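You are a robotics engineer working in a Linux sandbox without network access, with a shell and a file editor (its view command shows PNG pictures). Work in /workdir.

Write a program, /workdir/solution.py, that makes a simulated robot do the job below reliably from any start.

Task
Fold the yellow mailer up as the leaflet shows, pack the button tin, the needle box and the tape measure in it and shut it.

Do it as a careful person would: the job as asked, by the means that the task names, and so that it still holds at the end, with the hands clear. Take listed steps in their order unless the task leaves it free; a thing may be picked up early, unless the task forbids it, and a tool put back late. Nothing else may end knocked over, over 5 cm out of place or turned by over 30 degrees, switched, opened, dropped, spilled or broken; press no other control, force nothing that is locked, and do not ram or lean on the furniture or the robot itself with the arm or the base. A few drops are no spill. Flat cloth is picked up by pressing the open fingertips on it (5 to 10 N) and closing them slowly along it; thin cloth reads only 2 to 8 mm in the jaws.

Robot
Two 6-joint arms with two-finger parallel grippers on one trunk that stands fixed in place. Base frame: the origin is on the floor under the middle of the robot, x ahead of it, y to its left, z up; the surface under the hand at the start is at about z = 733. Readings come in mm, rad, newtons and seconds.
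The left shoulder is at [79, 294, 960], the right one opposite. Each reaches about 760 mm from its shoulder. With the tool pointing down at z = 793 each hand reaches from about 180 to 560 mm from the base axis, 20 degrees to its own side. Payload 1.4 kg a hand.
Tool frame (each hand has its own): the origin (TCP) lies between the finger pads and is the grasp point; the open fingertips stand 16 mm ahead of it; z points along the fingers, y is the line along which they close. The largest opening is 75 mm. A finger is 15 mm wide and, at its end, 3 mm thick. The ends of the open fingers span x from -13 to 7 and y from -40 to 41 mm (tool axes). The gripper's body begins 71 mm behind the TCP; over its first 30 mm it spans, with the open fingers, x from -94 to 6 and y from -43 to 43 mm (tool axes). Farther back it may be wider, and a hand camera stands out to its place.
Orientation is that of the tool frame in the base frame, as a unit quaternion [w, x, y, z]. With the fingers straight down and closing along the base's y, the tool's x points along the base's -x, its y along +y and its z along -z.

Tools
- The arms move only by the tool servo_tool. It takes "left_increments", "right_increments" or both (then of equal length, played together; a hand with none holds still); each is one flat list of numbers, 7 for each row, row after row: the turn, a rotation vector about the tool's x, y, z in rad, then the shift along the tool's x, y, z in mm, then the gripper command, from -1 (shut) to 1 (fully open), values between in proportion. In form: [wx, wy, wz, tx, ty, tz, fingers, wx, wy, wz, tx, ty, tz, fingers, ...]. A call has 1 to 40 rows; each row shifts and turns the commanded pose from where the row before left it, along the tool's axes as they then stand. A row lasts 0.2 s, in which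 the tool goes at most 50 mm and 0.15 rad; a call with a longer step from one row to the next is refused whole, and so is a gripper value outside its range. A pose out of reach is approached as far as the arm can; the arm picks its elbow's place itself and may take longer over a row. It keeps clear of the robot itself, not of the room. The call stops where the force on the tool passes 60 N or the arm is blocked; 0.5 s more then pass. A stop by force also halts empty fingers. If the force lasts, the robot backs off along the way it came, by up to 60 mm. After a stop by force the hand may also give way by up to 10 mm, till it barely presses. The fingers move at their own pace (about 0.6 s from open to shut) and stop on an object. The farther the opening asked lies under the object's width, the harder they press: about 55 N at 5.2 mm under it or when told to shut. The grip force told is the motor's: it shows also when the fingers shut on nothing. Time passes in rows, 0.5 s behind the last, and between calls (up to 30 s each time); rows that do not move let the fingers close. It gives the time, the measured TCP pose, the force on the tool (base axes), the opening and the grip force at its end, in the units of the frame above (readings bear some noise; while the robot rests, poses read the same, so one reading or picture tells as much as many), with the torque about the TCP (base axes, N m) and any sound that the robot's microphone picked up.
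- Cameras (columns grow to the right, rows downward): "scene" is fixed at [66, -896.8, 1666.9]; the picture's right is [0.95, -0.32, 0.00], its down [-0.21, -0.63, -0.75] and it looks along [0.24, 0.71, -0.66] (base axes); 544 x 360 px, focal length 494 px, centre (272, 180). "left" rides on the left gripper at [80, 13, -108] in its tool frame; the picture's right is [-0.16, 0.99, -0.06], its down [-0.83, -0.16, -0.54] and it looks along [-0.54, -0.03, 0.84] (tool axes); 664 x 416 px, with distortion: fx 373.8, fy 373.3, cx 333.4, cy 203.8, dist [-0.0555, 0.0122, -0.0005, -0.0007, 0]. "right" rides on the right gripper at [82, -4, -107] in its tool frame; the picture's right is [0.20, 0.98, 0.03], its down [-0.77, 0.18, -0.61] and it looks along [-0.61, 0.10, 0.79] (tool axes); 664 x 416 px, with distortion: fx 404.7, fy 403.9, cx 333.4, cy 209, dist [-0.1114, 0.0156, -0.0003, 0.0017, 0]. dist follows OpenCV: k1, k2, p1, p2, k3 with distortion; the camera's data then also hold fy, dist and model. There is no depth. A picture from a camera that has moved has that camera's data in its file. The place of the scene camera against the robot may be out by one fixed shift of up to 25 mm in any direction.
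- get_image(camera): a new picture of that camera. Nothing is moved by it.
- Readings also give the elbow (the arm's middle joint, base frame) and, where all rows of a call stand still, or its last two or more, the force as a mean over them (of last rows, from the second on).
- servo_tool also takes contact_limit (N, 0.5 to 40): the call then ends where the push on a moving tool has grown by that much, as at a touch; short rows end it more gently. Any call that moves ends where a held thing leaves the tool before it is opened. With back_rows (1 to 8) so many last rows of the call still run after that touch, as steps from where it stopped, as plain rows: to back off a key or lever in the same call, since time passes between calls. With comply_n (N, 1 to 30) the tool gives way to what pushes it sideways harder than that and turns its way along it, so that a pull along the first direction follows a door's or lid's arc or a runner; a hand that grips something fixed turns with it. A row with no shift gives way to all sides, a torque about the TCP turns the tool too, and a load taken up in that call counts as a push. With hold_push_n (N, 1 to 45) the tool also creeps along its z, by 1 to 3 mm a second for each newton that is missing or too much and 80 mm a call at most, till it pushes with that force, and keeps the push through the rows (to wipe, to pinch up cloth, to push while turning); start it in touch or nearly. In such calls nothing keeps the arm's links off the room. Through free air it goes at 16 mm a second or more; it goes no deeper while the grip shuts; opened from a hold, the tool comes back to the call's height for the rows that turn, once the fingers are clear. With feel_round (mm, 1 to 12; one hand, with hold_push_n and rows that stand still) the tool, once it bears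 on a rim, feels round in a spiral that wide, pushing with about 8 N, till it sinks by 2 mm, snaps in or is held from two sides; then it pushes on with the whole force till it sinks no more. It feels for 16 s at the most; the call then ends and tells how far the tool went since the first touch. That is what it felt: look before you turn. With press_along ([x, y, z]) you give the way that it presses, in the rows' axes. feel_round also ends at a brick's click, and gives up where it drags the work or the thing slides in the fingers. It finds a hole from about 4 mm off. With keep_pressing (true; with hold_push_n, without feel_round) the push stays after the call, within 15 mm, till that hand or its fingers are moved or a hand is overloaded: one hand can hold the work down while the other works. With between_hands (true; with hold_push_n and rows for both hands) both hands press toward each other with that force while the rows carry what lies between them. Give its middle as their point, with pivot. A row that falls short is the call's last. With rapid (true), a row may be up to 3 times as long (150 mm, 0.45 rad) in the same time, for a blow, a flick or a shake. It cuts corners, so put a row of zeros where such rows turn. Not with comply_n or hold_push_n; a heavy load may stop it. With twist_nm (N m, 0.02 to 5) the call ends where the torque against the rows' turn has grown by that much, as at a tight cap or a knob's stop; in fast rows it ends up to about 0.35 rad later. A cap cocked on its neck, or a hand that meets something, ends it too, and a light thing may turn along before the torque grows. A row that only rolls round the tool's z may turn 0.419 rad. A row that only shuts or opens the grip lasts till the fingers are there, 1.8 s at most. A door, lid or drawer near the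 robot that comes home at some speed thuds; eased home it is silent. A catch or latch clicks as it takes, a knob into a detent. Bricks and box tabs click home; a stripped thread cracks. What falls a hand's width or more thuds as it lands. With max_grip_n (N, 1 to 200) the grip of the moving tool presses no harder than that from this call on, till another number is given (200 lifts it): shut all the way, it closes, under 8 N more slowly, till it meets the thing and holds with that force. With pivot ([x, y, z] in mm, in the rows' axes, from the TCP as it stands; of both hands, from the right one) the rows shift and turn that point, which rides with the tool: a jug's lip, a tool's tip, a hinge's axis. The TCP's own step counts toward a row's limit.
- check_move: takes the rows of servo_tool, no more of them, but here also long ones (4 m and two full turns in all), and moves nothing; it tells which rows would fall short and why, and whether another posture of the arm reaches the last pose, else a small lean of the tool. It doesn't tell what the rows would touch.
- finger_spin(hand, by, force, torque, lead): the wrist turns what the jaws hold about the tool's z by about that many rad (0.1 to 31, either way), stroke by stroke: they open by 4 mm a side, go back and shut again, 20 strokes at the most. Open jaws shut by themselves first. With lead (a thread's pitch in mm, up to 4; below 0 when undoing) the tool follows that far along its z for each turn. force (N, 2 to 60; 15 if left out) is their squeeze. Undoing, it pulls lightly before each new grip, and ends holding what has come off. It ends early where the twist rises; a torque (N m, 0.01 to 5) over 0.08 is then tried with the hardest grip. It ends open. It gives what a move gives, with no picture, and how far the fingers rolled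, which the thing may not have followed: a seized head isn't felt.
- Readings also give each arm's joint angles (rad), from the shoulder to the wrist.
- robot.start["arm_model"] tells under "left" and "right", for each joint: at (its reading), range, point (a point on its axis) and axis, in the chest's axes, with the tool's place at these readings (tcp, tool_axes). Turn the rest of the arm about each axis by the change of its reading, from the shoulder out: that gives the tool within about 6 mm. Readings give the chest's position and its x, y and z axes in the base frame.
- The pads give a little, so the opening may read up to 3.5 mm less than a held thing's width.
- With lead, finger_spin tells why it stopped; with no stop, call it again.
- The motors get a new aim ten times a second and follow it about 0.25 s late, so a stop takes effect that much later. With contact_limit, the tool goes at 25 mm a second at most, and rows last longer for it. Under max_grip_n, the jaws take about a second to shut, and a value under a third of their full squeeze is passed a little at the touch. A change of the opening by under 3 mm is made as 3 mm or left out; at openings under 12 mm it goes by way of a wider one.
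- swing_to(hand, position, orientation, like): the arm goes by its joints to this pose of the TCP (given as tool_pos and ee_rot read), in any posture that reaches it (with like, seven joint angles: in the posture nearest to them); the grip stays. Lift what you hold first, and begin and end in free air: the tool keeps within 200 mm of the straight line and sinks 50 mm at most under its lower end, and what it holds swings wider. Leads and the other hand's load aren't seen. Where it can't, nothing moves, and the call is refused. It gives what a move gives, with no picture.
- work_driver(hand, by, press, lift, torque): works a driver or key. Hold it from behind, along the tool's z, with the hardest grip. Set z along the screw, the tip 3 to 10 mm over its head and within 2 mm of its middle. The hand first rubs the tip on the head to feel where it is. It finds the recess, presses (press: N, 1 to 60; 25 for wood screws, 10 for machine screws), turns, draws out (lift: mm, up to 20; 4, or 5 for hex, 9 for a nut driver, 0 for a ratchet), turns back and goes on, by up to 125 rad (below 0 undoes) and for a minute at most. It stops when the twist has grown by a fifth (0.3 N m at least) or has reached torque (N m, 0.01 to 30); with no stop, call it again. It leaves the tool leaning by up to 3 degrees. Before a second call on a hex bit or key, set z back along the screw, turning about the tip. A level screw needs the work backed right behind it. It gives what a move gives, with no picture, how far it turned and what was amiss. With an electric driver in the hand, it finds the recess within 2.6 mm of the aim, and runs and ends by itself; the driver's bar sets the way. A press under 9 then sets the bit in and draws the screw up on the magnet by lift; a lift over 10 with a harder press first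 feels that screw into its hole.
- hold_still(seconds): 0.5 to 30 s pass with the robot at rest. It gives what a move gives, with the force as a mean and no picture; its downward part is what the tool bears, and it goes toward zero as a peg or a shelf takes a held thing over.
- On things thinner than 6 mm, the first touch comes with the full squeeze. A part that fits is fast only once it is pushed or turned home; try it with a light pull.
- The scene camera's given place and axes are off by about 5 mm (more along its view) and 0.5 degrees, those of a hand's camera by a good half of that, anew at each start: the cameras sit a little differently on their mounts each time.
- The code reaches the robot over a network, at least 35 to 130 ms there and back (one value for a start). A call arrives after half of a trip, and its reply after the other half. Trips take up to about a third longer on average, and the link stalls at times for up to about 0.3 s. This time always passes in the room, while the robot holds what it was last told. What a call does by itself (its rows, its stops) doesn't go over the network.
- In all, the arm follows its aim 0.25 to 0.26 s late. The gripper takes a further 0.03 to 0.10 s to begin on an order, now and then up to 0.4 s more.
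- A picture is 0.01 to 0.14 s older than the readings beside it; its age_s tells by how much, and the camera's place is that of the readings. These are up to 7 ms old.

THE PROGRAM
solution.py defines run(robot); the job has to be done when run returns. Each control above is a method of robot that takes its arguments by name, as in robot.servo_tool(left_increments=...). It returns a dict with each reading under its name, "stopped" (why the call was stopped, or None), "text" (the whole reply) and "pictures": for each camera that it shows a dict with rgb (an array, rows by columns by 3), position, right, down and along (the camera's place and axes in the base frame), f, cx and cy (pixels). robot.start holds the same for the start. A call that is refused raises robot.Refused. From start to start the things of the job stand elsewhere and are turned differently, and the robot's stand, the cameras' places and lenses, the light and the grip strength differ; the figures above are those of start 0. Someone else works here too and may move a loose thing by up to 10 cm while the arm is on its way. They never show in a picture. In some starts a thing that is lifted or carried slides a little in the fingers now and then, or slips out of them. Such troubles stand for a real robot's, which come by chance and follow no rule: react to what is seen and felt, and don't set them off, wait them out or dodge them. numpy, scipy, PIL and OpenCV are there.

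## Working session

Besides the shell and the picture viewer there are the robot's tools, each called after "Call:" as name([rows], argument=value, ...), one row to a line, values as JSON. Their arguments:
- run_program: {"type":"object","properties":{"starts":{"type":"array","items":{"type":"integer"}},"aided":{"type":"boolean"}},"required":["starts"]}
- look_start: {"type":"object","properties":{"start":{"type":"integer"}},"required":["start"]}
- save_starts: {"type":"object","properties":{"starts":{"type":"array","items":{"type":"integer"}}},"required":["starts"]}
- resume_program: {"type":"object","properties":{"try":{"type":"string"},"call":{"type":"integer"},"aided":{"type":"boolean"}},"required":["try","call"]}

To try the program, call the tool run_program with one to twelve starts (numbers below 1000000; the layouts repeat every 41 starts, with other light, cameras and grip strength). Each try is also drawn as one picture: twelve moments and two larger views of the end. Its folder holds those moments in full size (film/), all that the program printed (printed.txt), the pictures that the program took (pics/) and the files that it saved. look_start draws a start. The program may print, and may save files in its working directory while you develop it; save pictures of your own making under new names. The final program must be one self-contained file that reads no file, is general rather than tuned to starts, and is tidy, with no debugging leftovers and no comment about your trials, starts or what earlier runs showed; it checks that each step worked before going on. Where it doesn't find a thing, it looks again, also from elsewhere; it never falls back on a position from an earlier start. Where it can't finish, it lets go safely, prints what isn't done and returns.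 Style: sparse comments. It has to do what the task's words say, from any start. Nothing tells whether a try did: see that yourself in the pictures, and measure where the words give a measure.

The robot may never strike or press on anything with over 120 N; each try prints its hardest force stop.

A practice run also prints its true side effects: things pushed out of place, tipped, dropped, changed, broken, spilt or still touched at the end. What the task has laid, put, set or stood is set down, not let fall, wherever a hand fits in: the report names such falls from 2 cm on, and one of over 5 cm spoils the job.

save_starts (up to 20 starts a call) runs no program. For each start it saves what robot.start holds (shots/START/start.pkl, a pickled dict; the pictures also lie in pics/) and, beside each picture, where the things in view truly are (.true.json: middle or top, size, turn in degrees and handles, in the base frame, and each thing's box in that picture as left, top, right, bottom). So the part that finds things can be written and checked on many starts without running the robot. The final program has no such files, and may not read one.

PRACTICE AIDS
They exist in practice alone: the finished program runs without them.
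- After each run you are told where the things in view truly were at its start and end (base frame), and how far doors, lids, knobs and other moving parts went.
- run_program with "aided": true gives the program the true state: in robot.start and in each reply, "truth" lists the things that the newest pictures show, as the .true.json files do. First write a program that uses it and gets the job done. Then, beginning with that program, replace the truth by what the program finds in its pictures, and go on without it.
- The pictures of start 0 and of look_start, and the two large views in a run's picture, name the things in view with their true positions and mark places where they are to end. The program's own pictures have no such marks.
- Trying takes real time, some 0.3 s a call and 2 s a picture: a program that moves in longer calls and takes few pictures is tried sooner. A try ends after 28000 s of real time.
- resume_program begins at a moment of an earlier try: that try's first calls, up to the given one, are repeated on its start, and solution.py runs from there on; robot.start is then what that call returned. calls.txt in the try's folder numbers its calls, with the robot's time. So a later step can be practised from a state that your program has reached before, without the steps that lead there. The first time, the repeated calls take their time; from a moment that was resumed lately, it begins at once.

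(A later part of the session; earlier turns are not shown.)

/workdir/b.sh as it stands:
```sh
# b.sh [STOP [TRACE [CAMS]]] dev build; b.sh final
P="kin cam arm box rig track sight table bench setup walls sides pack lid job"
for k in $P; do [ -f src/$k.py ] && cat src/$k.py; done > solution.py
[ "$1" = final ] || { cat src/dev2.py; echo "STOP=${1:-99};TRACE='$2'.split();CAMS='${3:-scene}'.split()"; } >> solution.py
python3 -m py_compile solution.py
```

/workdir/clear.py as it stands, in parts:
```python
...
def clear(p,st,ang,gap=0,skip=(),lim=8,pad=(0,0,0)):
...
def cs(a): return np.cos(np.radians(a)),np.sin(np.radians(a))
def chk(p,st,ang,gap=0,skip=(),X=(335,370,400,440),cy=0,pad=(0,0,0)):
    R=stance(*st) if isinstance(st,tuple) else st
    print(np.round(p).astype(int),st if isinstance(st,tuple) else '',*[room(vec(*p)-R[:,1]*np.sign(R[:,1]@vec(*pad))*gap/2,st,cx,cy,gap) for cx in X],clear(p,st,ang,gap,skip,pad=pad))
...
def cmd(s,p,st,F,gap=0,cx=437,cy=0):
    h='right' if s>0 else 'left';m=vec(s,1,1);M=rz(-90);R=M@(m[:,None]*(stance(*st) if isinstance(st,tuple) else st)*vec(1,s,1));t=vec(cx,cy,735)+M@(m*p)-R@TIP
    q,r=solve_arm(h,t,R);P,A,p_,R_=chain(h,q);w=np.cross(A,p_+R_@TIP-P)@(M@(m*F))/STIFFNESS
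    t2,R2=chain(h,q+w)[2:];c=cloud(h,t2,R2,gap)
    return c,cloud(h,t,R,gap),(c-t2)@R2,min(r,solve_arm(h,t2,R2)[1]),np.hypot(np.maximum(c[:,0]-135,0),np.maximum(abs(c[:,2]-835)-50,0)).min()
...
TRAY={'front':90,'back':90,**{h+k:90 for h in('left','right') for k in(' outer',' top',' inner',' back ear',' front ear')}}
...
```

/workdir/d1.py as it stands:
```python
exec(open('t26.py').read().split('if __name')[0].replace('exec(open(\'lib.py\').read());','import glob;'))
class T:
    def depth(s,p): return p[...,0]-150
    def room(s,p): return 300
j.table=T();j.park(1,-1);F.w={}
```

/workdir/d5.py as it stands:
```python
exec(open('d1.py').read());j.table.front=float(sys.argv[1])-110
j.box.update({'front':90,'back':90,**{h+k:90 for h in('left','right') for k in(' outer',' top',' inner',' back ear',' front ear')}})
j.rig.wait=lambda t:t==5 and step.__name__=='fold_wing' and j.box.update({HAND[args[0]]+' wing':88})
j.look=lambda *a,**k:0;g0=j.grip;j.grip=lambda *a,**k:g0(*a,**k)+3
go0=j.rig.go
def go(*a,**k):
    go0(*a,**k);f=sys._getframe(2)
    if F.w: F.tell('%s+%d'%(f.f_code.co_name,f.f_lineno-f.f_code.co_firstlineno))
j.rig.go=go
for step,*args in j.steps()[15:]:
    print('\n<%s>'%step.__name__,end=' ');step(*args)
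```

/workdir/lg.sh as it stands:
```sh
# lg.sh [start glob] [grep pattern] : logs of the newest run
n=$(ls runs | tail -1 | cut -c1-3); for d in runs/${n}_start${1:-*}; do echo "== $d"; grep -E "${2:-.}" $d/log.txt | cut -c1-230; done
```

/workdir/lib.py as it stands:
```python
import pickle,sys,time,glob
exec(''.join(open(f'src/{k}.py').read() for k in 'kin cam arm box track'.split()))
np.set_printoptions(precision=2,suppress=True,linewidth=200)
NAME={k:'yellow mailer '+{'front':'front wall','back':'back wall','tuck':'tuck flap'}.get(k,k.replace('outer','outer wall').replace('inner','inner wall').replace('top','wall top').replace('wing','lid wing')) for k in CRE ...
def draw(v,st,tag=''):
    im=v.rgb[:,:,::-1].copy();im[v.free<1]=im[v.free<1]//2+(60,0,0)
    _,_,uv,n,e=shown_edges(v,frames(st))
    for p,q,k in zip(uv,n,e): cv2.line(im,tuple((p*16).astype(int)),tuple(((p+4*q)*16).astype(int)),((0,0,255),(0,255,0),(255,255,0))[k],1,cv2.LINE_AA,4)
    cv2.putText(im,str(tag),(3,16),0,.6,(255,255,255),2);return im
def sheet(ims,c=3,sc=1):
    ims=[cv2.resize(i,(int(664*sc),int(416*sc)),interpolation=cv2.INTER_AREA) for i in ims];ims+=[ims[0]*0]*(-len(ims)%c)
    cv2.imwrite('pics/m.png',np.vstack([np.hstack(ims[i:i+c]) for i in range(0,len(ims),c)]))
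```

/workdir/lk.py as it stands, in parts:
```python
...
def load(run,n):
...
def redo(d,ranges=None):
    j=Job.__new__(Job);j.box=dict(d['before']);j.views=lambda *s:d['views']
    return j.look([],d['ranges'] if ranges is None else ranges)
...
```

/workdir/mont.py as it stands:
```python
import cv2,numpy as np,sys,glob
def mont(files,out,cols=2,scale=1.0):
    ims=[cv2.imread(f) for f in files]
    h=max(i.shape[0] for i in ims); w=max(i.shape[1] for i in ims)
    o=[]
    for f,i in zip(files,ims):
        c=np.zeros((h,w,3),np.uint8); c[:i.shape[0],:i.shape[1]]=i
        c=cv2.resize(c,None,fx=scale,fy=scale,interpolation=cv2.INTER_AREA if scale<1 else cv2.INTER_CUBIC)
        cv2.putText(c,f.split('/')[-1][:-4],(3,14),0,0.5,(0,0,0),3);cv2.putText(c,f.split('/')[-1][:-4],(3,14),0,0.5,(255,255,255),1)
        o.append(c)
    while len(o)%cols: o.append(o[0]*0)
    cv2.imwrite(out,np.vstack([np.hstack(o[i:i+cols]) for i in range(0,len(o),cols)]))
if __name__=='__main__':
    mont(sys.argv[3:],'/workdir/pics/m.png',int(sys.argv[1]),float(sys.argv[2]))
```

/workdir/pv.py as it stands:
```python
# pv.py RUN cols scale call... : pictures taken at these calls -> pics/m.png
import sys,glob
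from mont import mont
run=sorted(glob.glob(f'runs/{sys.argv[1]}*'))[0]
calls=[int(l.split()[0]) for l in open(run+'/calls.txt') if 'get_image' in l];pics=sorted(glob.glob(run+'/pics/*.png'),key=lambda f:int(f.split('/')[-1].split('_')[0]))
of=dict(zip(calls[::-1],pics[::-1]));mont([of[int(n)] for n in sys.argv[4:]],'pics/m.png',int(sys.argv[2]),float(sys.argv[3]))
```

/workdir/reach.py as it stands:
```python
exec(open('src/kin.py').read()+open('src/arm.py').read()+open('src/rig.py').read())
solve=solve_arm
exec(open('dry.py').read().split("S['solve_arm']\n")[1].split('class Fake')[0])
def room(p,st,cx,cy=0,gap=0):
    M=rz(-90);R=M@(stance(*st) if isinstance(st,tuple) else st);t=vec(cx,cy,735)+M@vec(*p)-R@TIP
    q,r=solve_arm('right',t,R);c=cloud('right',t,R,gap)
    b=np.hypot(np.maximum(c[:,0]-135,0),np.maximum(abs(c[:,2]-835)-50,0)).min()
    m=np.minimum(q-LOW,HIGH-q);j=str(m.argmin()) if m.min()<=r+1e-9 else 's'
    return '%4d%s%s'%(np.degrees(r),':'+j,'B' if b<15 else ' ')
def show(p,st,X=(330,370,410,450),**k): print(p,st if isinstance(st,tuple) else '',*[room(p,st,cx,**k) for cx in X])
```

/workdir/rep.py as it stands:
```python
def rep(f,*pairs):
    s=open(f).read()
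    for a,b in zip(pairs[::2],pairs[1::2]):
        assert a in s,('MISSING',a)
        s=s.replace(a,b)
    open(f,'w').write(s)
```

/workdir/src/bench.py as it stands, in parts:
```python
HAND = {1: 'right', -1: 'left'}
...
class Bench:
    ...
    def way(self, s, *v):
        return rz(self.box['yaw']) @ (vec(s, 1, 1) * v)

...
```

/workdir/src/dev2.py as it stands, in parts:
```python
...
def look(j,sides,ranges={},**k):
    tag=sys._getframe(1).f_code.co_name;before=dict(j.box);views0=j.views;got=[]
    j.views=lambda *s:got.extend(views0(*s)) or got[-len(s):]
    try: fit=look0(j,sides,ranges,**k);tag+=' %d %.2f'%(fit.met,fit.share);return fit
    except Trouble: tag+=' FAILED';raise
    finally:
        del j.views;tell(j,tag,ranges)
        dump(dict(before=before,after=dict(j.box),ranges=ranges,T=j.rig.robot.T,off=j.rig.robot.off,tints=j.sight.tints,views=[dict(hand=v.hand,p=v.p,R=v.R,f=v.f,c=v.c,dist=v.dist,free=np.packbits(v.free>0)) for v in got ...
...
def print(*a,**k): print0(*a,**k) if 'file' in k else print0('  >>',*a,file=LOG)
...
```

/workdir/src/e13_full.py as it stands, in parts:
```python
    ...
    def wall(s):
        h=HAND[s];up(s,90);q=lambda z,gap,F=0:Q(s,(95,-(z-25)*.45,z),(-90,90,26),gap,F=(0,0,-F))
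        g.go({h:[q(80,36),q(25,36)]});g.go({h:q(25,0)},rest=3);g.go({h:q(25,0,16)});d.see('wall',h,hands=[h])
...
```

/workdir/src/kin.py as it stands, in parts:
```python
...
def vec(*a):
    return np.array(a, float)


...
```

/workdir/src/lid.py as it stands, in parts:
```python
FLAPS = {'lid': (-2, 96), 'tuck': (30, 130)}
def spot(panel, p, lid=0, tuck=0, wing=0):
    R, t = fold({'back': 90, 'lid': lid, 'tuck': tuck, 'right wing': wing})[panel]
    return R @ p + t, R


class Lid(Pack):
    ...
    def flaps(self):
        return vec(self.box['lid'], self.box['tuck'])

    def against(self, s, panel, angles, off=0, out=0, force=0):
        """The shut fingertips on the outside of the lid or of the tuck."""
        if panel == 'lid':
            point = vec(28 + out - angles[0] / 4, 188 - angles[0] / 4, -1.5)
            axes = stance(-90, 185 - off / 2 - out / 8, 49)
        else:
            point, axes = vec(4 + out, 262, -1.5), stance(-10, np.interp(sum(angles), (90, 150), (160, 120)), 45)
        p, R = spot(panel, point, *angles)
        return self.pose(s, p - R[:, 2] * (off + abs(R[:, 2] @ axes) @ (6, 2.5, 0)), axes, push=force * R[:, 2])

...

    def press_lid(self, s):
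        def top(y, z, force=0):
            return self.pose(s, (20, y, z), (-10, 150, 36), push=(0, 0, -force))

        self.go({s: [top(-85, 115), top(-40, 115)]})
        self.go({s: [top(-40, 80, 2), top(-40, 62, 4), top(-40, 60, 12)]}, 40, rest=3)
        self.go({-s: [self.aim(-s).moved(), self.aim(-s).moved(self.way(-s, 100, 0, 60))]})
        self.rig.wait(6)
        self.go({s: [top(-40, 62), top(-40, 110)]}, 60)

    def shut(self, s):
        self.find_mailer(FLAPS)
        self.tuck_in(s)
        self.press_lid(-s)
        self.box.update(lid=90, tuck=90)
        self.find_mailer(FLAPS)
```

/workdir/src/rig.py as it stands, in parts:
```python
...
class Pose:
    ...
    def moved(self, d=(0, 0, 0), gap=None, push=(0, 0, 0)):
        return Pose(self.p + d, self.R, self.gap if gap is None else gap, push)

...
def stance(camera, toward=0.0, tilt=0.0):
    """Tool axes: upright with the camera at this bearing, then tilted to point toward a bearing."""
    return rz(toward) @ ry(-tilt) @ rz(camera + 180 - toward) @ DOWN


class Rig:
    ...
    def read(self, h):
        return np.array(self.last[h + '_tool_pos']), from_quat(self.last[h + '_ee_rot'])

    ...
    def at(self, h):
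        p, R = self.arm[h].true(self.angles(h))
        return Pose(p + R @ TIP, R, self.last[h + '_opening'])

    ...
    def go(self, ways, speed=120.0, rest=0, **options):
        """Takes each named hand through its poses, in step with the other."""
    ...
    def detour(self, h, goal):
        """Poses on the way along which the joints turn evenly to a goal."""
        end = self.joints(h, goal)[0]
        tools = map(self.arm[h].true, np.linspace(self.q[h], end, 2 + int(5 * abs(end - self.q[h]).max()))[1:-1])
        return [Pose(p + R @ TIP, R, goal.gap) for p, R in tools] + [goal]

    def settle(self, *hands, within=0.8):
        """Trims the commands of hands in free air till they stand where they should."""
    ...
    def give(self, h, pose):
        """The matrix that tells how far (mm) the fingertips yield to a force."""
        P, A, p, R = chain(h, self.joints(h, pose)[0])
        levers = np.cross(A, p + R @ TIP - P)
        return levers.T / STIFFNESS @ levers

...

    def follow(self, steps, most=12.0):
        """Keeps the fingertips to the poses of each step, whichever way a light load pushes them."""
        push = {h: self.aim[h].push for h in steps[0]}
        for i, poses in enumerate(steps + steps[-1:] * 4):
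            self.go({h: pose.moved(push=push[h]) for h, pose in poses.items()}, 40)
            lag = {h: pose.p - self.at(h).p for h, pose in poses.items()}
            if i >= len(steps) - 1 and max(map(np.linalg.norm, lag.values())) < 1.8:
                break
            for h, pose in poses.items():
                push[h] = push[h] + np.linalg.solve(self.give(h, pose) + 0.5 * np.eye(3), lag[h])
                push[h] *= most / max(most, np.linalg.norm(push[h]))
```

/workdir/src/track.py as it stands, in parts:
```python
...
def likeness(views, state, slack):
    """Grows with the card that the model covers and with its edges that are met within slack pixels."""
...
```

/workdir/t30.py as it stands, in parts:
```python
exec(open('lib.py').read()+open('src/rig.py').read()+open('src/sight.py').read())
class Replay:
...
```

```bash
cd /workdir && python3 - <<'E'
from rep import rep
s=open('src/rig.py').read();i=s.index('    def follow(')
open('src/rig.py','w').write(s[:i]+'''    def follow(self, h, poses, most=11.0):
        """Keeps the fingertips to these poses, whichever way a light load pushes them."""
        push = self.aim[h].push
        for i, pose in enumerate(poses + poses[-1:] * 2):
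            self.go({h: pose.moved(push=push)}, 40)
            lag = pose.p - self.at(h).p
            if i >= len(poses) - 1 and np.linalg.norm(lag) < 2:
                break
            push = push + np.linalg.solve(self.give(h, pose) + 0.5 * np.eye(3), lag)
            push *= most / max(most, np.linalg.norm(push))
''')
s=open('src/lid.py').read();i=s.index('    def against(');k=s.index('    def press_lid(')
open('src/lid.py','w').write(s[:i]+'''    def on_tuck(self, s, angles, off=0):
        p, R = spot('tuck', vec(4, 259, -1.5), *angles)
        axes = stance(-10, np.interp(sum(angles), (90, 150), (160, 120)), 45)
        return self.pose(s, p - R[:, 2] * (off + abs(R[:, 2] @ axes) @ (6, 2.5, 0)), axes)

    def steer_tuck(self, s, start, goal, off=0):
        steps = np.linspace(start, goal, 2 + int(abs((goal - start) / (2.5, 4)).max()))
        self.rig.follow(HAND[s], [self.on_tuck(s, angles, off) for angles in steps[1:]])
        self.box.update(lid=goal[0], tuck=goal[1])
        return goal

    def astride_hinge(self, s, lid, force=0, off=0):
        """One finger on the lid, the other behind the back wall."""
        c, n = cs(lid)
        return self.pose(s, (-48, 30 + off, 56.5 + (2.5 + 34 * c) / n + off), (-62, 180, 57), 75, (0, -1, 0),
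                         (0, -min(force, 1.5 + force * c), -force * n))

    def tuck_in(self, s):
        """The other hand steers the tuck behind the front wall; this one helps the lid down and backs the mailer."""
        aim, force = self.flaps(), 3
        near = self.on_tuck(-s, aim, 18)
        self.go({-s: [*self.rig.detour(HAND[-s], near.moved(self.way(-s, 120, 0, 10))), near]})
        self.go({-s: self.on_tuck(-s, aim, 4)}, 60)
        self.rig.settle(HAND[-s])
        for goal in (aim + (7, 12), vec(aim[0] + 14, 91), vec(max(38, aim[0] + 14), 92)):
            aim = self.steer_tuck(-s, aim, goal)
        near = self.astride_hinge(s, aim[0], off=14)
        self.go({s: [*self.rig.detour(HAND[s], near.moved(self.way(s, 170, -10, 10))), near]})
        self.go({s: self.astride_hinge(s, aim[0], off=4)}, 50)
        self.rig.settle(HAND[s])
        for _ in range(14):
            self.look(HAND, FLAPS)
            lid, tuck = seen = self.flaps()
            stray = self.at(-s).p - self.on_tuck(-s, seen).p
            if lid > 68.5 or np.linalg.norm(stray) > 30:
                break
            if lid < aim[0] - 2.5:
                force = min(force + 1.5, 16)
            goal = vec(np.clip(lid + (6 if tuck > 106 else 1), aim[0], 72), 114)
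            self.go({s: self.astride_hinge(s, goal[0], force)}, 30)
            aim = self.steer_tuck(-s, aim, goal, stray @ self.way(s, 0, *cs(lid + tuck)))
        if lid > 66 and lid + tuck > 165:
            self.go({s: self.astride_hinge(s, 76, force + 3)}, 30)
        self.go({-s: self.at(-s).moved(gap=0)}, 30, rest=1)
        self.go({-s: self.aim(-s).moved(-35 * self.aim(-s).R[:, 2])}, 40)
        return lid > 66 and lid + tuck > 165

'''+s[k:])
rep('src/lid.py',"        self.tuck_in(s)\n","        assert self.tuck_in(s)\n",
"[self.aim(-s).moved(), self.aim(-s).moved(self.way(-s, 100, 0, 60))]","[self.aim(-s).moved(self.way(-s, *d)) for d in ((0, 0, 0), (0, 10, 10), (130, 10, 70))]")
E
sh b.sh 99 "follow press_lid" "scene"; for x in 385 430; do for y in -84 -96; do python3 dry.py $x "$(sed "s/^j.rig.go=go/j.rig.go=go;j.box['yaw']=$y;j.box['y']=-10/" d5.py)" 2>&1 | tail -4 | tr '\n' ' '| cut -c1-700; echo; done; done
cat > t50.py <<'E'
exec(open('clear.py').read())
W={**TRAY,'left wing':88,'right wing':88}
for L,T,off,dx in((38,92,14,170),(38,92,14,85),(38,92,14,0),(38,92,0,0),(58,112,0,0),(76,110,0,0),(88,90,0,0)):
    c,n=cs(L);chk(vec(-48+dx,30+off-dx/17,56.5+(2.5+34*c)/n+off+dx/17),(-62,180,57),{**W,'lid':L,'tuck':T},75,X=(385,405,430),pad=(0,-1,0))
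E
python3 t50.py
```

```text
<fold_wing>  <fold_wing>  <crease_tuck>  <shut> steer_tuck+2 {'cc': 33}; steer_tuck+2 {'cc': 33}; steer_tuck+2 {'cc': 32}; steer_tuck+2 {'cc': 31}; steer_tuck+2 {'cc': 30}; steer_tuck+2 {'cc': 28}; tuck_in+22 {'cc': 22}; steer_tuck+2 {'cc': 28}; steer_tuck+2 {'cc': 30}; steer_tuck+2 {'cc': 32}; tuck_in+22 {'cc': 30}; steer_tuck+2 {'cc': 33}; steer_tuck+2 {'cc': 34}; tuck_in+22 {'cc': 35}; end ;  

<fold_wing>  <fold_wing>  <crease_tuck>  <shut> tuck_in+22 {'cc': 32}; steer_tuck+2 {'cc': 31}; steer_tuck+2 {'cc': 27}; steer_tuck+2 {'cc': 25}; steer_tuck+2 {'cc': 25}; steer_tuck+2 {'cc': 25}; steer_tuck+2 {'cc': 22}; tuck_in+22 {'cc': 20}; steer_tuck+2 {'cc': 27}; steer_tuck+2 {'cc': 29}; steer_tuck+2 {'cc': 31}; tuck_in+22 {'cc': 30}; steer_tuck+2 {'cc': 32}; steer_tuck+2 {'cc': 34}; tuck_in+22 {'cc': 34}; end ;  

<fold_wing>  <fold_wing>  <crease_tuck>  <shut> steer_tuck+2 {'cc': 33}; steer_tuck+2 {'cc': 33}; steer_tuck+2 {'cc': 33}; steer_tuck+2 {'cc': 32}; steer_tuck+2 {'cc': 31}; steer_tuck+2 {'cc': 29}; tuck_in+22 {'cc': 23}; steer_tuck+2 {'cc': 29}; steer_tuck+2 {'cc': 31}; steer_tuck+2 {'cc': 34}; tuck_in+22 {'cc': 32}; steer_tuck+2 {'cc': 34}; end ;  

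<fold_wing>  <fold_wing>  <crease_tuck>  <shut> tuck_in+22 {'cc': 33}; steer_tuck+2 {'cc': 35}; steer_tuck+2 {'cc': 33}; steer_tuck+2 {'cc': 29}; steer_tuck+2 {'cc': 27}; steer_tuck+2 {'cc': 26}; steer_tuck+2 {'cc': 26}; tuck_in+22 {'cc': 20}; steer_tuck+2 {'cc': 27}; steer_tuck+2 {'cc': 30}; steer_tuck+2 {'cc': 32}; tuck_in+22 {'cc': 30}; steer_tuck+2 {'cc': 32}; steer_tuck+2 {'cc': 34}; tuck_in+22 {'cc': 34}; end ;  

[122  34 128] (-62, 180, 57)   31:4    31:4    31:4  {}
[ 37  39 123] (-62, 180, 57)   33:4    33:4    33:4  {}
[-48  44 118] (-62, 180, 57)   37:4    37:4    36:s  {'lid/cam': -3, 'tuck/cam': 5, 'right wing/cam': -3}
[-48  30 104] (-62, 180, 57)   38:4    37:4    37:4  {'back/fin': -1, 'lid/fin': -1, 'lid/cam': -7, 'tuck/cam': 6, 'right wing/cam': -8}
[-48  30  81] (-62, 180, 57)   38:4    37:4    37:4  {'back/fin': -1, 'lid/fin': -1, 'lid/cam': -4, 'tuck/cam': 6, 'right wing/cam': -4}
[-48  30  68] (-62, 180, 57)   38:4    37:4    37:4  {'base/fin': 5, 'back/fin': -1, 'back/body': 0, 'lid/fin': -1, 'lid/body': 0, 'lid/cam': 1, 'right outer/cam': 5, 'right top/cam': 5, 'right wing/cam': 1}
[-48  30  60] (-62, 180, 57)   38:4    37:4    37:4  {'base/fin': 0, 'back/fin': -1, 'back/body': -4, 'lid/fin': 0, 'lid/body': -4, 'right outer/cam': 1, 'right top/body': 7, 'right top/cam': 1, 'right inner/body': 7, 'right inner/cam': 7, 'right front ear/cam': 6, 'right wing/body': 5}
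```

```bash
cd /workdir && cat > t50.py <<'E'
exec(open('clear.py').read())
W={**TRAY,'left wing':88,'right wing':88}
def B(x,L,T,N,r=30,tilt=45,end=120):
    p,R=spot('tuck',vec(x,228.7+r,-1.5),L,T);S=stance(-10,np.interp(L+T,(90,150),(160,end)),tilt)
    return p-R[:,2]*(abs(R[:,2]@S)@(6,2.5,0)),S,N*R[:,2]
def A(x,L,N,st,gap):
    S=stance(*st);j=S[:,1]*np.sign(S[1,1])*gap;c,sn=cs(L);n=vec(0,c,sn);y=60.5+6*abs(S[1,0])-j[1];z=56.5+(1.5+6*abs(S[:,0]@n)-(y-59)*c)/sn
    return vec(x-j[0],y,z)+j/2,S,-N*n-vec(0,1.5,0),gap
def cc(a,b):
    A,B=cmd(-1,*a,cx=405),cmd(1,*b,cx=405);d,i=cKDTree(A[0]).query(B[0]);j=d.argmin()
    return 'cc %d %s %s aa %d'%(d[j],A[2][i[j]].round(),B[2][j].round(),cKDTree(A[1]).query(B[1])[0].min())
if __name__=='__main__':
  for xb,xa,st,gap in((12,15,(-54,180,57),54),(4,12,(-62,180,57),54),(-5,12,(-58,180,60),50),(0,12,(-58,180,60),60)):
    print(xb,xa,st,gap)
    for L,T in((40,114),(58,114),(72,114)):
        a=A(xa,L,7,st,gap);print('  ',L,a[0].round(),cc(B(xb,L,T,7),a),{k:v for k,v in clear(a[0],a[1],{**W,'lid':L,'tuck':T},gap).items() if 'fin' not in k})
E
python3 t50.py
```

```text
12 15 (-54, 180, 57) 54
   40 [ 3. 49. 80.] cc 36 [-6. -3. 16.] [-20.  40. -19.] aa 56 {}
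   58 [ 3. 49. 62.] cc 42 [-6. -3. 16.] [-15.  44. -29.] aa 70 {}
   72 [ 3. 49. 53.] cc 39 [-6. -3. 16.] [ -5.  44. -29.] aa 75 {}
4 12 (-62, 180, 57) 54
   40 [-1. 53. 70.] cc 35 [-6. -3. 16.] [ -6.  46. -34.] aa 59 {}
   58 [-1. 53. 56.] cc 37 [-6. -3. 16.] [  6.  48. -39.] aa 74 {}
   72 [-1. 53. 48.] cc 34 [-6. -3. 16.] [  6.  48. -39.] aa 82 {}
-5 12 (-58, 180, 60) 50
   40 [ 1. 52. 73.] cc 32 [-6. -2. 16.] [ -6.  44. -34.] aa 56 {}
   58 [ 1. 52. 58.] cc 36 [-6. -3. 16.] [  6.  46. -39.] aa 72 {}
   72 [ 1. 52. 51.] cc 32 [-6. -3. 16.] [  6.  46. -39.] aa 80 {}
0 12 (-58, 180, 60) 60
   40 [-1. 50. 76.] cc 27 [-6. -3. 16.] [ -5.  47. -29.] aa 51 {}
   58 [-1. 50. 58.] cc 33 [-6. -2. 16.] [  6.  51. -39.] aa 67 {}
   72 [-1. 50. 49.] cc 29 [-6. -3. 16.] [  6.  51. -39.] aa 75 {'back/body': 6, 'lid/body': 8, 'right outer/body': 6, 'right back ear/body': 8}
```

```bash
cd /workdir && python3 - <<'E'
from rep import rep
rep('src/lid.py',"(-48, 30 + off, 56.5 + (2.5 + 34 * c) / n + off), (-62, 180, 57), 75,","(-12, 35 + off, 56.5 + (4 + 28 * c) / n + off), (-56, 180, 57), 54,","vec(4, 259, -1.5)","vec(0, 259, -1.5)","way(s, 170, -10, 10)","way(s, 135, -10, 10)","max(38, aim","max(41, aim")
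exec(open('t50.py').read().split('if __name')[0])
for L in (41,58,72):
    a=A(12,L,7,(-56,180,57),54);c,n=cs(L);print(a[0]-a[1][:,1]*np.sign(a[1][1,1])*27,56.5+(4+28*c)/n)
p,R=spot('lid',vec(13,174,-6),58,112);print(cc(B(4,58,112,7,33),(p,(-90,185,49),vec(-1,-4,-5))))
E
sh b.sh 99 "follow press_lid" "scene"; for x in 385 430; do for y in -84 ; do python3 dry.py $x "$(sed "s/^j.rig.go=go/j.rig.go=go;j.box['yaw']=$y;j.box['y']=-10/" d5.py)" 2>&1 | tail -4 | tr '\n' ' '| cut -c1-700; echo; done; done
```

```text
[-12.4  35.3  94.6] 94.80732774901153
[-12.4  35.3  79. ] 78.71305546690955
[-12.4  35.3  70.2] 69.80360039147445
cc 33 [-6. -2. 16.] [6. 6. 1.] aa 48
<fold_wing>  <fold_wing>  <crease_tuck>  <shut> steer_tuck+2 {'cc': 34}; tuck_in+22 {'cc': 34}; end ;  

<fold_wing>  <fold_wing>  <crease_tuck>  <shut> steer_tuck+2 {'cc': 35}; end ;  
```

Call:
resume_program(try="086_start7", call=803, aided=true)

```text
start 7: the program ran to its end; ended at 1432 s after 173 calls; force stops 0; side effects: none; picture: runs/093_start7/film.png
truly, at the start (base frame, mm): yellow mailer middle [553.0, -67.0, 728.0], turned 76.0 degrees; button tin middle [671.0, -401.0, 738.0], turned -22.0 degrees; yellow mailer inside top [549.0, -66.0, 729.0], turned 76.0 degrees; needle box middle [584.0, 292.0, 736.0], turned -95.0 degrees; tape measure middle [413.0, 263.0, 736.0], turned -35.0 degrees; yellow mailer right lid wing middle [411.0, 79.0, 728.0], turned to 0.0 degrees (shut 90.0, open 0.0); yellow mailer tuck flap middle [308.0, -5.0, 728.0], turned to -0.0 degrees (shut 90.0, open 0.0); yellow mailer lid middle [386.0, -25.0, 728.0], turned to -0.0 degrees (shut 90.0, open 0.0); yellow mailer right back ear middle [500.0, 71.0, 728.0], turned to 0.0 degrees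 (shut 90.0, open 0.0); yellow mailer back wall middle [469.0, -46.0, 728.0], turned to -0.0 degrees (shut 90.0, open 0.0); yellow mailer left lid wing middle [359.0, -128.0, 728.0], turned to 0.0 degrees (shut 90.0, open 0.0); yellow mailer right wall top middle [591.0, 85.0, 728.0], turned to 0.0 degrees (shut 90.0, open 0.0); yellow mailer right outer wall middle [584.0, 55.0, 728.0], turned to -0.0 degrees (shut 90.0, open 0.0); yellow mailer right inner wall middle [599.0, 115.0, 728.0], turned to 0.0 degrees (shut 90.0, open 0.0); yellow mailer left inner wall middle [507.0, -248.0, 728.0], turned to 0.0 degrees (shut 90.0, open 0.0); yellow mailer left back ear middle [441.0, -163.0, 728.0], turned to 0.0 degrees (shut 90.0, open 0.0)
truly, at the end (base frame, mm): yellow mailer middle [414.0, -7.0, 728.0], turned -86.0 degrees; yellow mailer right wall top middle [420.0, -102.0, 783.0], turned to 92.1 degrees (shut 90.0, open 0.0); yellow mailer left wall top middle [408.0, 88.0, 783.0], turned to 93.9 degrees (shut 90.0, open 0.0); yellow mailer right front ear middle [387.0, -104.0, 754.0], turned to 89.5 degrees (shut 90.0, open 0.0); yellow mailer right outer wall middle [420.0, -106.0, 756.0], turned to 89.5 degrees (shut 90.0, open 0.0); yellow mailer left outer wall middle [408.0, 91.0, 756.0], turned to 89.5 degrees (shut 90.0, open 0.0); yellow mailer right lid wing middle [420.0, -94.0, 760.0], turned to 88.9 degrees (shut 90.0, open 0.0); yellow mailer left lid wing middle [409.0, 80.0, 760.0], turned to 88.9 degrees (shut 90.0, open 0.0); yellow mailer right inner wall middle [420.0, -98.0, 756.0], turned to 87.1 degrees (shut 90.0, open 0.0); yellow mailer left inner wall middle [409.0, 84.0, 755.0], turned to 85.3 degrees (shut 90.0, open 0.0);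 yellow mailer front wall middle [355.0, -11.0, 755.0], turned to 89.3 degrees (shut 90.0, open 0.0); yellow mailer tuck flap middle [358.0, -11.0, 754.0], turned to 88.3 degrees (shut 90.0, open 0.0); yellow mailer lid middle [415.0, -7.0, 781.0], turned to 91.3 degrees (shut 90.0, open 0.0); yellow mailer back wall middle [473.0, -4.0, 756.0], turned to 91.0 degrees (shut 90.0, open 0.0)
truly, parts that move: yellow mailer right lid wing turns from 90 (shut) to 0 (open) degrees: 0 at the start, 0 to 88.9 on the way, 88.9 at the end; yellow mailer tuck flap turns from 90 (shut) to 0 (open) degrees: -0 at the start, -0 to 128.7 on the way, 88.3 at the end; yellow mailer lid turns from 90 (shut) to 0 (open) degrees: -0 at the start, -0.6 to 91.3 on the way, 91.3 at the end; yellow mailer right back ear turns from 90 (shut) to 0 (open) degrees: 0 at the start, 0 to 0 on the way, 0 at the end; yellow mailer back wall turns from 90 (shut) to 0 (open) degrees: -0 at the start, -0 to 91.4 on the way, 91 at the end; yellow mailer left lid wing turns from 90 (shut) to 0 (open) degrees: 0 at the start, 0 to 88.9 on the way, 88.9 at the end; yellow mailer right wall top turns from 90 (shut) to 0 (open) degrees: 0 at the start, 0 to 92.2 on the way, 92.1 at the end; yellow mailer right outer wall turns from 90 (shut) to 0 (open) degrees: -0 at the start, -0 to 89.5 on the way, 89.5 at the end
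```

```bash
cd /workdir && sh lg.sh | tail -n +4 | head -60
```

```text
    817 e(1,1,3)P(1,0,0) L3 T57 r(32,-6)(415,-7,-86,0)
    821 e(1,1,3)P(0,0,-1) L6 T58 r(30,-6)(415,-7,-86,0)
    825 e(0,3,2)P(1,0,-2) L9 T65 r(26,-5)(415,-7,-86,0)
    829 e(1,1,4)P(0,0,-4) L12 T78 r(28,-6)(415,-7,-86,0)
    833 e(1,1,3)P(1,1,-6) L13 T87 r(28,-6)(415,-7,-86,0)
    837 e(2,-1,1)P(0,1,-6) L21 T90 r(27,-7)(415,-7,-86,0)
    841 e(2,-1,0)P(-1,2,-5) L29 T91 r(26,-7)(415,-7,-86,0)
    845 e(1,-3,-2)P(-2,2,-5) L37 T92 r(27,-6)(415,-7,-86,0)
    849 e(0,-2,-1)P(-2,3,-4) L43 T93 r(27,-6)(415,-7,-86,0)
 858 1301s tuck_in 199 0.75: lid=43~43 tuck=93~93 box(406,-5,-85) err(0,-1,0) l e(-1,-2,-1) P(-2,4,-4) g0
    863 e(-1,-2,-1)P(-2,4,-5) L46 T100 r(25,-4)(415,-7,-86,0)
    867 e(-8,-3,-13)P(-1,6,-6) L43 T116 r(45,-4)(415,-7,-86,0)
 872 1313s tuck_in 212 0.71: lid=43~42 tuck=116~99 box(408,-6,-85) err(2,-2,-1) r e(1,-1,1) P(0,-3,-2) g54 l e(-1,2,0) P(0,3,0) g0
    875 e(2,-1,3)P(0,3,0) L40 T127 r(35,-6)(415,-7,-86,0)
 880 1320s tuck_in 230 0.76: lid=40~39 tuck=129~129 box(407,-3,-86) err(1,1,-1) r e(0,-2,3) P(0,-3,-2) g54 l e(2,0,2) P(0,5,-2) g0
    883 e(-9,4,0)P(0,5,-2) L40 T116 r(39,-5)(415,-7,-86,0)
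 888 1327s tuck_in 219 0.71: lid=40~40 tuck=112~110 box(406,-3,-86) err(0,1,-1) r e(3,-1,4) P(0,-4,-3) g54 l e(-2,1,1) P(2,4,-3) g0
    891 e(2,1,0)P(2,4,-3) L42 T113 r(38,-4)(415,-7,-86,0)
 896 1334s tuck_in 223 0.76: lid=42~42 tuck=113~112 box(407,-3,-86) err(2,1,-1) r e(3,-1,2) P(0,-6,-4) g54 l e(4,0,-1) P(1,3,-1) g0
    899 e(1,-2,-2)P(1,3,-1) L44 T113 r(39,-5)(415,-7,-86,0)
 904 1341s tuck_in 217 0.64: lid=44~42 tuck=114~115 box(407,-3,-85) err(2,1,-1) r e(3,-1,1) P(0,-7,-6) g54 l e(0,-1,-1) P(0,3,0) g0
    907 e(-1,1,-1)P(0,3,0) L47 T113 r(34,-5)(415,-7,-86,0)
 910 1349s tuck_in 218 0.70: lid=47~50 tuck=113~112 box(407,-4,-86) err(1,0,-1) r e(3,-1,-1) P(0,-7,-7) g54 l e(-1,1,-1) P(0,3,0) g0
    915 e(0,1,2)P(1,4,-1) L50 T115 r(39,-5)(415,-7,-86,0)
 919 1360s tuck_in 216 0.72: lid=50~56 tuck=115~112 box(407,-5,-86) err(1,-1,-1) r e(2,0,2) P(0,-7,-7) g54 l e(1,0,1) P(1,4,-2) g0
    923 e(0,0,1)P(1,4,-1) L54 T116 r(41,-5)(415,-7,-86,0)
 927 1367s tuck_in 205 0.71: lid=55~58 tuck=117~116 box(406,-4,-86) err(0,0,-1) r e(1,0,2) P(0,-6,-8) g54 l e(0,0,-1) P(1,4,-2) g0
 932 1372s tuck_in 190 0.67: lid=60~61 tuck=116~113 box(405,-3,-86) err(0,1,-1) r e(1,0,1) P(0,-6,-9) g54 l e(0,0,0) P(1,4,-2) g0
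    935 e(2,0,0)P(1,4,-2) L61 T116 r(37,-3)(414,-7,-86,0)
 940 1382s tuck_in 183 0.67: lid=63~63 tuck=114~110 box(405,-3,-86) err(0,2,-1) r e(3,1,1) P(0,-6,-11) g54 l e(1,-1,0) P(0,4,-1) g0
    943 e(0,-3,-2)P(0,4,-1) L67 T114 r(34,-3)(414,-7,-86,0)
    947 e(-1,-3,-3)P(0,6,-1) L69 T114 r(34,-4)(414,-7,-86,0)
 950 1392s tuck_in 188 0.79: lid=69~68 tuck=114~126 box(406,-4,-86) err(2,0,-1) r e(3,1,-1) P(0,-6,-13) g55 l e(-1,-3,-3) P(1,6,-1) g0
    955 e(-2,3,1)P(1,4,-2) L71 T104 r(33,-4)(414,-7,-86,0)
 959 1400s tuck_in 181 0.81: lid=72~71 tuck=102~126 box(406,-5,-86) err(2,-1,-1) r e(1,0,0) P(0,-6,-13) g55 l e(0,1,0) P(2,3,-1) g0
 964 1408s   press_lid+4: lid=84 tuck=95 box(406,-5,-86) err(2,-1,-1) r e(0,0,-4) P(0,-5,-16) g55
 966 1411s   press_lid+5: lid=91 tuck=89 LW=89 box(406,-5,-86) err(2,-1,-1) r e(0,0,-8) P(0,-5,-16) g55 l e(-6,-12,-3) P(0,0,-12) g0
 968 1414s   press_lid+6: box(406,-5,-86) err(2,-1,-1) r e(-4,1,3) P(0,0,0) g54 l e(-6,-11,-3) P(0,0,-12) g0
 971 1423s   press_lid+8: box(406,-5,-86) err(2,-1,-1) r e(-4,2,3) P(0,0,0) g54 l e(3,-1,1) P(0,0,0) g0
 975 1428s find_mailer 956 0.88: lid=91~87 tuck=88~128 box(407,-4,-86) err(2,0,-1) l e(1,0,4) P(0,0,0) g75
 976 1432s shut: box(407,-4,-86) err(2,0,-1) l e(1,0,4) P(0,0,0) g75
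CK 18 shut 1 call 976
real 387s
```

```bash
cd /workdir
python3 pv.py 093_start7 3 0.62 918 919 949 950 974 975
```

```text
(no output)
```

View /workdir/pics/m.png

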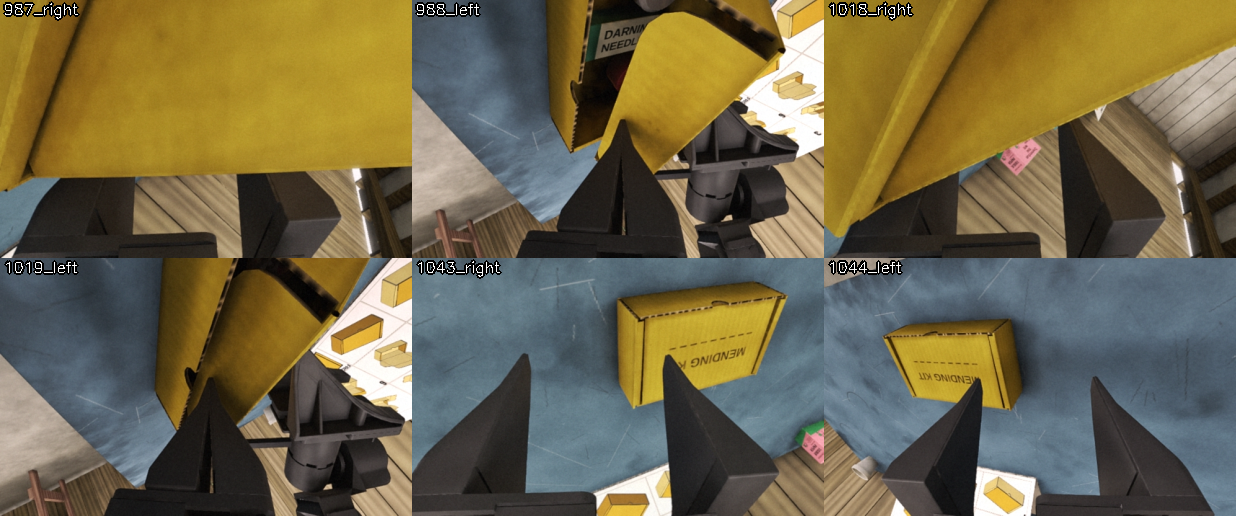

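```bash
cd /workdir && cat lk.py; sed -n '/^def likeness/,$p' src/track.py
```

```text
# lk.py RUN n... : redo looks offline, draw -> pics/m.png
import pickle,sys,glob,os,time
exec(open('solution.py').read().split('import pickle')[0]);exec(open('lib.py').read().split('\n',2)[2])
SHORT=lambda k:''.join({'left':'L','right':'R','front':'f','back':'b','ear':'E','outer':'o','inner':'i','top':'t','wing':'W'}.get(w,w) for w in k.split())
def load(run,n):
    run=sorted(glob.glob(f'runs/{run}*'))[0];d=pickle.load(open(f'{run}/look{int(n):04d}.pkl','rb'))
    calls=[int(l.split()[0]) for l in open(run+'/calls.txt') if 'get_image' in l];pics=sorted(glob.glob(run+'/pics/*.png'),key=lambda f:int(f.split('/')[-1].split('_')[0]))
    of=dict(zip(calls[::-1],pics[::-1]));views=[]
    for i,v in enumerate(d['views']):
        f=of[int(n)-len(d['views'])+1+i];assert v['hand'] in f
        w=View(dict(rgb=cv2.imread(f)[:,:,::-1],f=v['f'][0],fy=v['f'][1],cx=v['c'][0]+.5,cy=v['c'][1]+.5,dist=v['dist'],position=v['p'],right=v['R'][:,0],down=v['R'][:,1],along=v['R'][:,2]),np.median(d['tints'][v['hand']],0))
        w.free=np.unpackbits(v['free']).reshape(w.free.shape).astype('f4');w.hide([]);w.hand=v['hand'];views.append(w)
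    d['views']=views;T=d['T'];m=T.get('yellow mailer')
    d['true']={**d['after'],**{k:T[NAME[k]]['now'] for k in CREASES if NAME[k] in T}}
    if m: d['true'].update(zip(PLACE,vec(*m['centre'][:2],m['yaw'])+d['off']))
    return d
def redo(d,ranges=None):
    j=Job.__new__(Job);j.box=dict(d['before']);j.views=lambda *s:d['views']
    return j.look([],d['ranges'] if ranges is None else ranges)
def diff(a,b,lim=2): return ' '.join('%s=%.0f(%.0f)'%(SHORT(k),a[k],b[k]) for k in a if abs(a[k]-b[k])>=lim)
if __name__=='__main__':
    ims=[]
    for n in sys.argv[2:]:
        d=load(sys.argv[1],n)
        try: fit=redo(d);print(n,fit.met,round(fit.share,2),'before',diff(d['before'],d['true']),'| after',diff(fit.state,d['true']));ims+=[draw(v,fit.state,n) for v in fit.views]
        except Trouble as e: print(n,e,diff(d['before'],d['true']));ims+=[draw(v,d['true'],n) for v in d['views']]
    sheet(ims,2,1 if len(ims)<=4 else .75)
def likeness(views, state, slack):
    """Grows with the card that the model covers and with its edges that are met within slack pixels."""
    panels, total = frames(state), 0.0
    for view in views:
        total += view.votes[silhouette(view, panels)].sum() / 15
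        if slack:
            _, _, uv, normal, kind = shown_edges(view, panels)
            if len(uv):
                strength, steps = edge_strength(view, uv, normal, kind, slack)
                met = (np.minimum(strength / 0.12, 1) * (1 - 0.5 * (steps / slack) ** 2)).max(1)
                total += (met - 0.35 * view.free[uv[:, 1].astype(int), uv[:, 0].astype(int)]).sum()
    return total


def climb(score, x, steps):
    """Hill climbing along each axis, with ever shorter steps."""
    x, best = np.array(x, float), score(x)
    for step in steps:
        for _ in range(12):
            trials = [x + sign * step * axis for axis in np.eye(len(x)) for sign in (1, -1)]
            values = [score(trial) for trial in trials]
            if max(values) <= best:
                break
            x, best = trials[np.argmax(values)], max(values)
    return x


def search(views, state, ranges):
    """Tries the named creases through their ranges, all together and then one by one."""
    trials = [{**state, **{name: low + t * (high - low) for name, (low, high) in ranges.items()}}
              for t in np.linspace(0, 1, 25 * (len(ranges) > 1))]
    state = max([dict(state)] + trials, key=lambda trial: likeness(views, trial, 5))
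    for _ in range(min(len(ranges), 2)):
        for name, (low, high) in ranges.items():
            state[name] = max(np.arange(low, high + 0.1, 2.5), key=lambda a: likeness(views, {**state, name: a}, 5))
    return state


def refine(views, state, spread, wobble=(0.7, 0.25), radii=(10, 7, 5, 3, 2.5, 2.5)):
    """Fits the named values and the cameras' poses to the edges; gives them with their covariance."""
    names = list(spread)
    prior = np.r_[list(spread.values()), np.tile(np.repeat(wobble, 3), len(views))]
    x = np.zeros(len(prior))

    def unpack(x):
        moved = {**state, **{k: state[k] + d for k, d in zip(names, x)}}
        return moved, [view.nudged(d) for view, d in zip(views, x[len(names):].reshape(-1, 6))]

    def misses(x):
        moved, cameras = unpack(x)
        panels = frames(moved)
        return np.concatenate([((cameras[i].project(carry(panels, owner, flat))[0] - goal) * normal).sum(1)
                               for i, flat, owner, goal, normal in found] + [[]])

    for radius in radii:
        moved, cameras = unpack(x)
        found, expected = [], 1
        for i, view in enumerate(cameras):
            flat, owner, uv, normal, kind = shown_edges(view, frames(moved))
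            if len(uv):
                strength, steps = edge_strength(view, uv, normal, kind, radius)
                peak = (np.sqrt(strength) * np.exp(-0.5 * (steps / radius) ** 2))[:, 1:-1]
                peak = (peak * (strength[:, 1:-1] >= np.maximum(strength[:, 2:], strength[:, :-2]))).argmax(1) + 1
                a, b, c = (strength[np.arange(len(uv)), peak + d] for d in (-1, 0, 1))
                ok = (b > 0.05) & (b >= np.maximum(a, c))
                goal = uv + normal * (steps[peak] + 0.25 * (c - a) / (2 * b - a - c + 1e-6))[:, None]
                found.append((i, flat[ok], owner[ok], goal[ok], normal[ok]))
                expected += view.free[uv[:, 1].astype(int), uv[:, 0].astype(int)].sum()
        miss = misses(x)
        J = np.array([(misses(x + 0.02 * axis) - miss) / 0.02 for axis in np.eye(len(x))]).T
        step = np.zeros(len(x))
        for scale in radius * vec(1, 0.6, 0.4, 0.3, 0.3):
            weight = 0.5 / (1 + ((miss + J @ step) / scale) ** 2) ** 2
            cover = np.linalg.inv((J.T * weight) @ J + np.diag(prior ** -2.0))
            step = -cover @ ((J.T * weight) @ miss + x / prior ** 2)
        x = x + step
    met = (abs(miss + J @ step) < 1.5).sum()
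    return Fit(*unpack(x), cover, met, met / expected)
```

```bash
cd /workdir && cat > t51.py <<'E'
from lk import *
for run in('093','092'):
  for f in sorted(glob.glob(f'runs/{run}*/look*.pkl'))[1:]:
    n=int(f[-8:-4]);d=load(run,n);o=[]
    for V in (d['views'],d['views'][1:]):
        t=time.time();fit=redo({**d,'views':V},{'lid':(30,92),'tuck':(60,130)});o.append('%.0f %.0f x%.0f (%.2f %.1fs)'%(fit.state['lid'],fit.state['tuck'],fit.state['x']-d['true']['x'],fit.share,time.time()-t))
    print(n,d['true']['lid'],d['true']['tuck'],*o,sep=' | ')
d=load('093',975)
for L in (80,84,87,89,91,93):print(L,[round(likeness(d['views'],{**d['after'],'lid':L,'tuck':T},sl)) for T,sl in((92,5),(92,2),(70,5))])
E
python3 t51.py
```

```text
858 | 43.1 | 92.6 | 43 93 x0 (0.75 1.3s) | 44 93 x0 (0.86 0.8s)
872 | 42.9 | 115.7 | 47 115 x2 (0.72 3.4s) | 40 97 x1 (0.73 0.9s)
880 | 40.1 | 128.7 | 40 129 x1 (0.76 1.7s) | 40 129 x1 (0.81 0.9s)
888 | 40.0 | 112.3 | 40 110 x0 (0.74 1.6s) | 40 113 x0 (0.79 0.8s)
896 | 42.0 | 112.8 | 41 111 x1 (0.73 3.4s) | 42 114 x1 (0.80 0.8s)
904 | 44.3 | 113.7 | 43 115 x1 (0.64 3.0s) | 45 113 x1 (0.68 1.7s)
910 | 46.8 | 112.8 | 47 101 x1 (0.60 3.0s) | 48 106 x1 (0.68 1.6s)
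919 | 50.4 | 114.9 | 52 115 x1 (0.64 2.7s) | 52 114 x1 (0.71 0.8s)
927 | 55.3 | 116.7 | 60 113 x1 (0.70 1.5s) | 58 115 x0 (0.72 0.8s)
932 | 59.7 | 115.7 | 61 111 x-1 (0.68 3.1s) | 62 114 x1 (0.79 0.9s)
940 | 62.9 | 114.4 | 65 111 x1 (0.66 2.9s) | 65 113 x2 (0.84 0.8s)
950 | 68.8 | 114.3 | 70 113 x1 (0.78 1.5s) | 72 113 x1 (0.81 0.9s)
959 | 71.5 | 101.9 | 71 127 x2 (0.79 1.4s) | 70 126 x2 (0.86 0.8s)
975 | 91.3 | 88.3 | 87 125 x2 (0.89 1.7s) | 87 118 x1 (0.95 0.8s)
859 | 31.4 | 111.3 | 29 111 x1 (0.78 1.4s) | 31 112 x1 (0.79 0.8s)
871 | 32.1 | 114.2 | 30 117 x2 (0.78 1.6s) | 33 118 x1 (0.84 0.9s)
883 | 37.5 | 112.0 | 36 112 x1 (0.77 1.4s) | 29 99 x-1 (0.72 1.4s)
904 | 64.1 | 106.5 | 64 106 x2 (0.87 1.5s) | 65 105 x1 (0.83 0.8s)
916 | 64.5 | 90.6 | 63 92 x2 (0.83 1.5s) | 65 90 x1 (0.89 0.8s)
931 | 64.1 | 88.3 | 64 88 x1 (0.87 1.5s) | 63 87 x2 (0.73 0.8s)
947 | 60.8 | 93.5 | 60 92 x1 (0.82 1.4s) | 60 85 x0 (0.77 0.7s)
80 [1487, 1423, 1222]
84 [1545, 1495, 1297]
87 [1552, 1508, 1346]
89 [1553, 1514, 1357]
91 [1555, 1517, 1360]
93 [1555, 1517, 1367]
```

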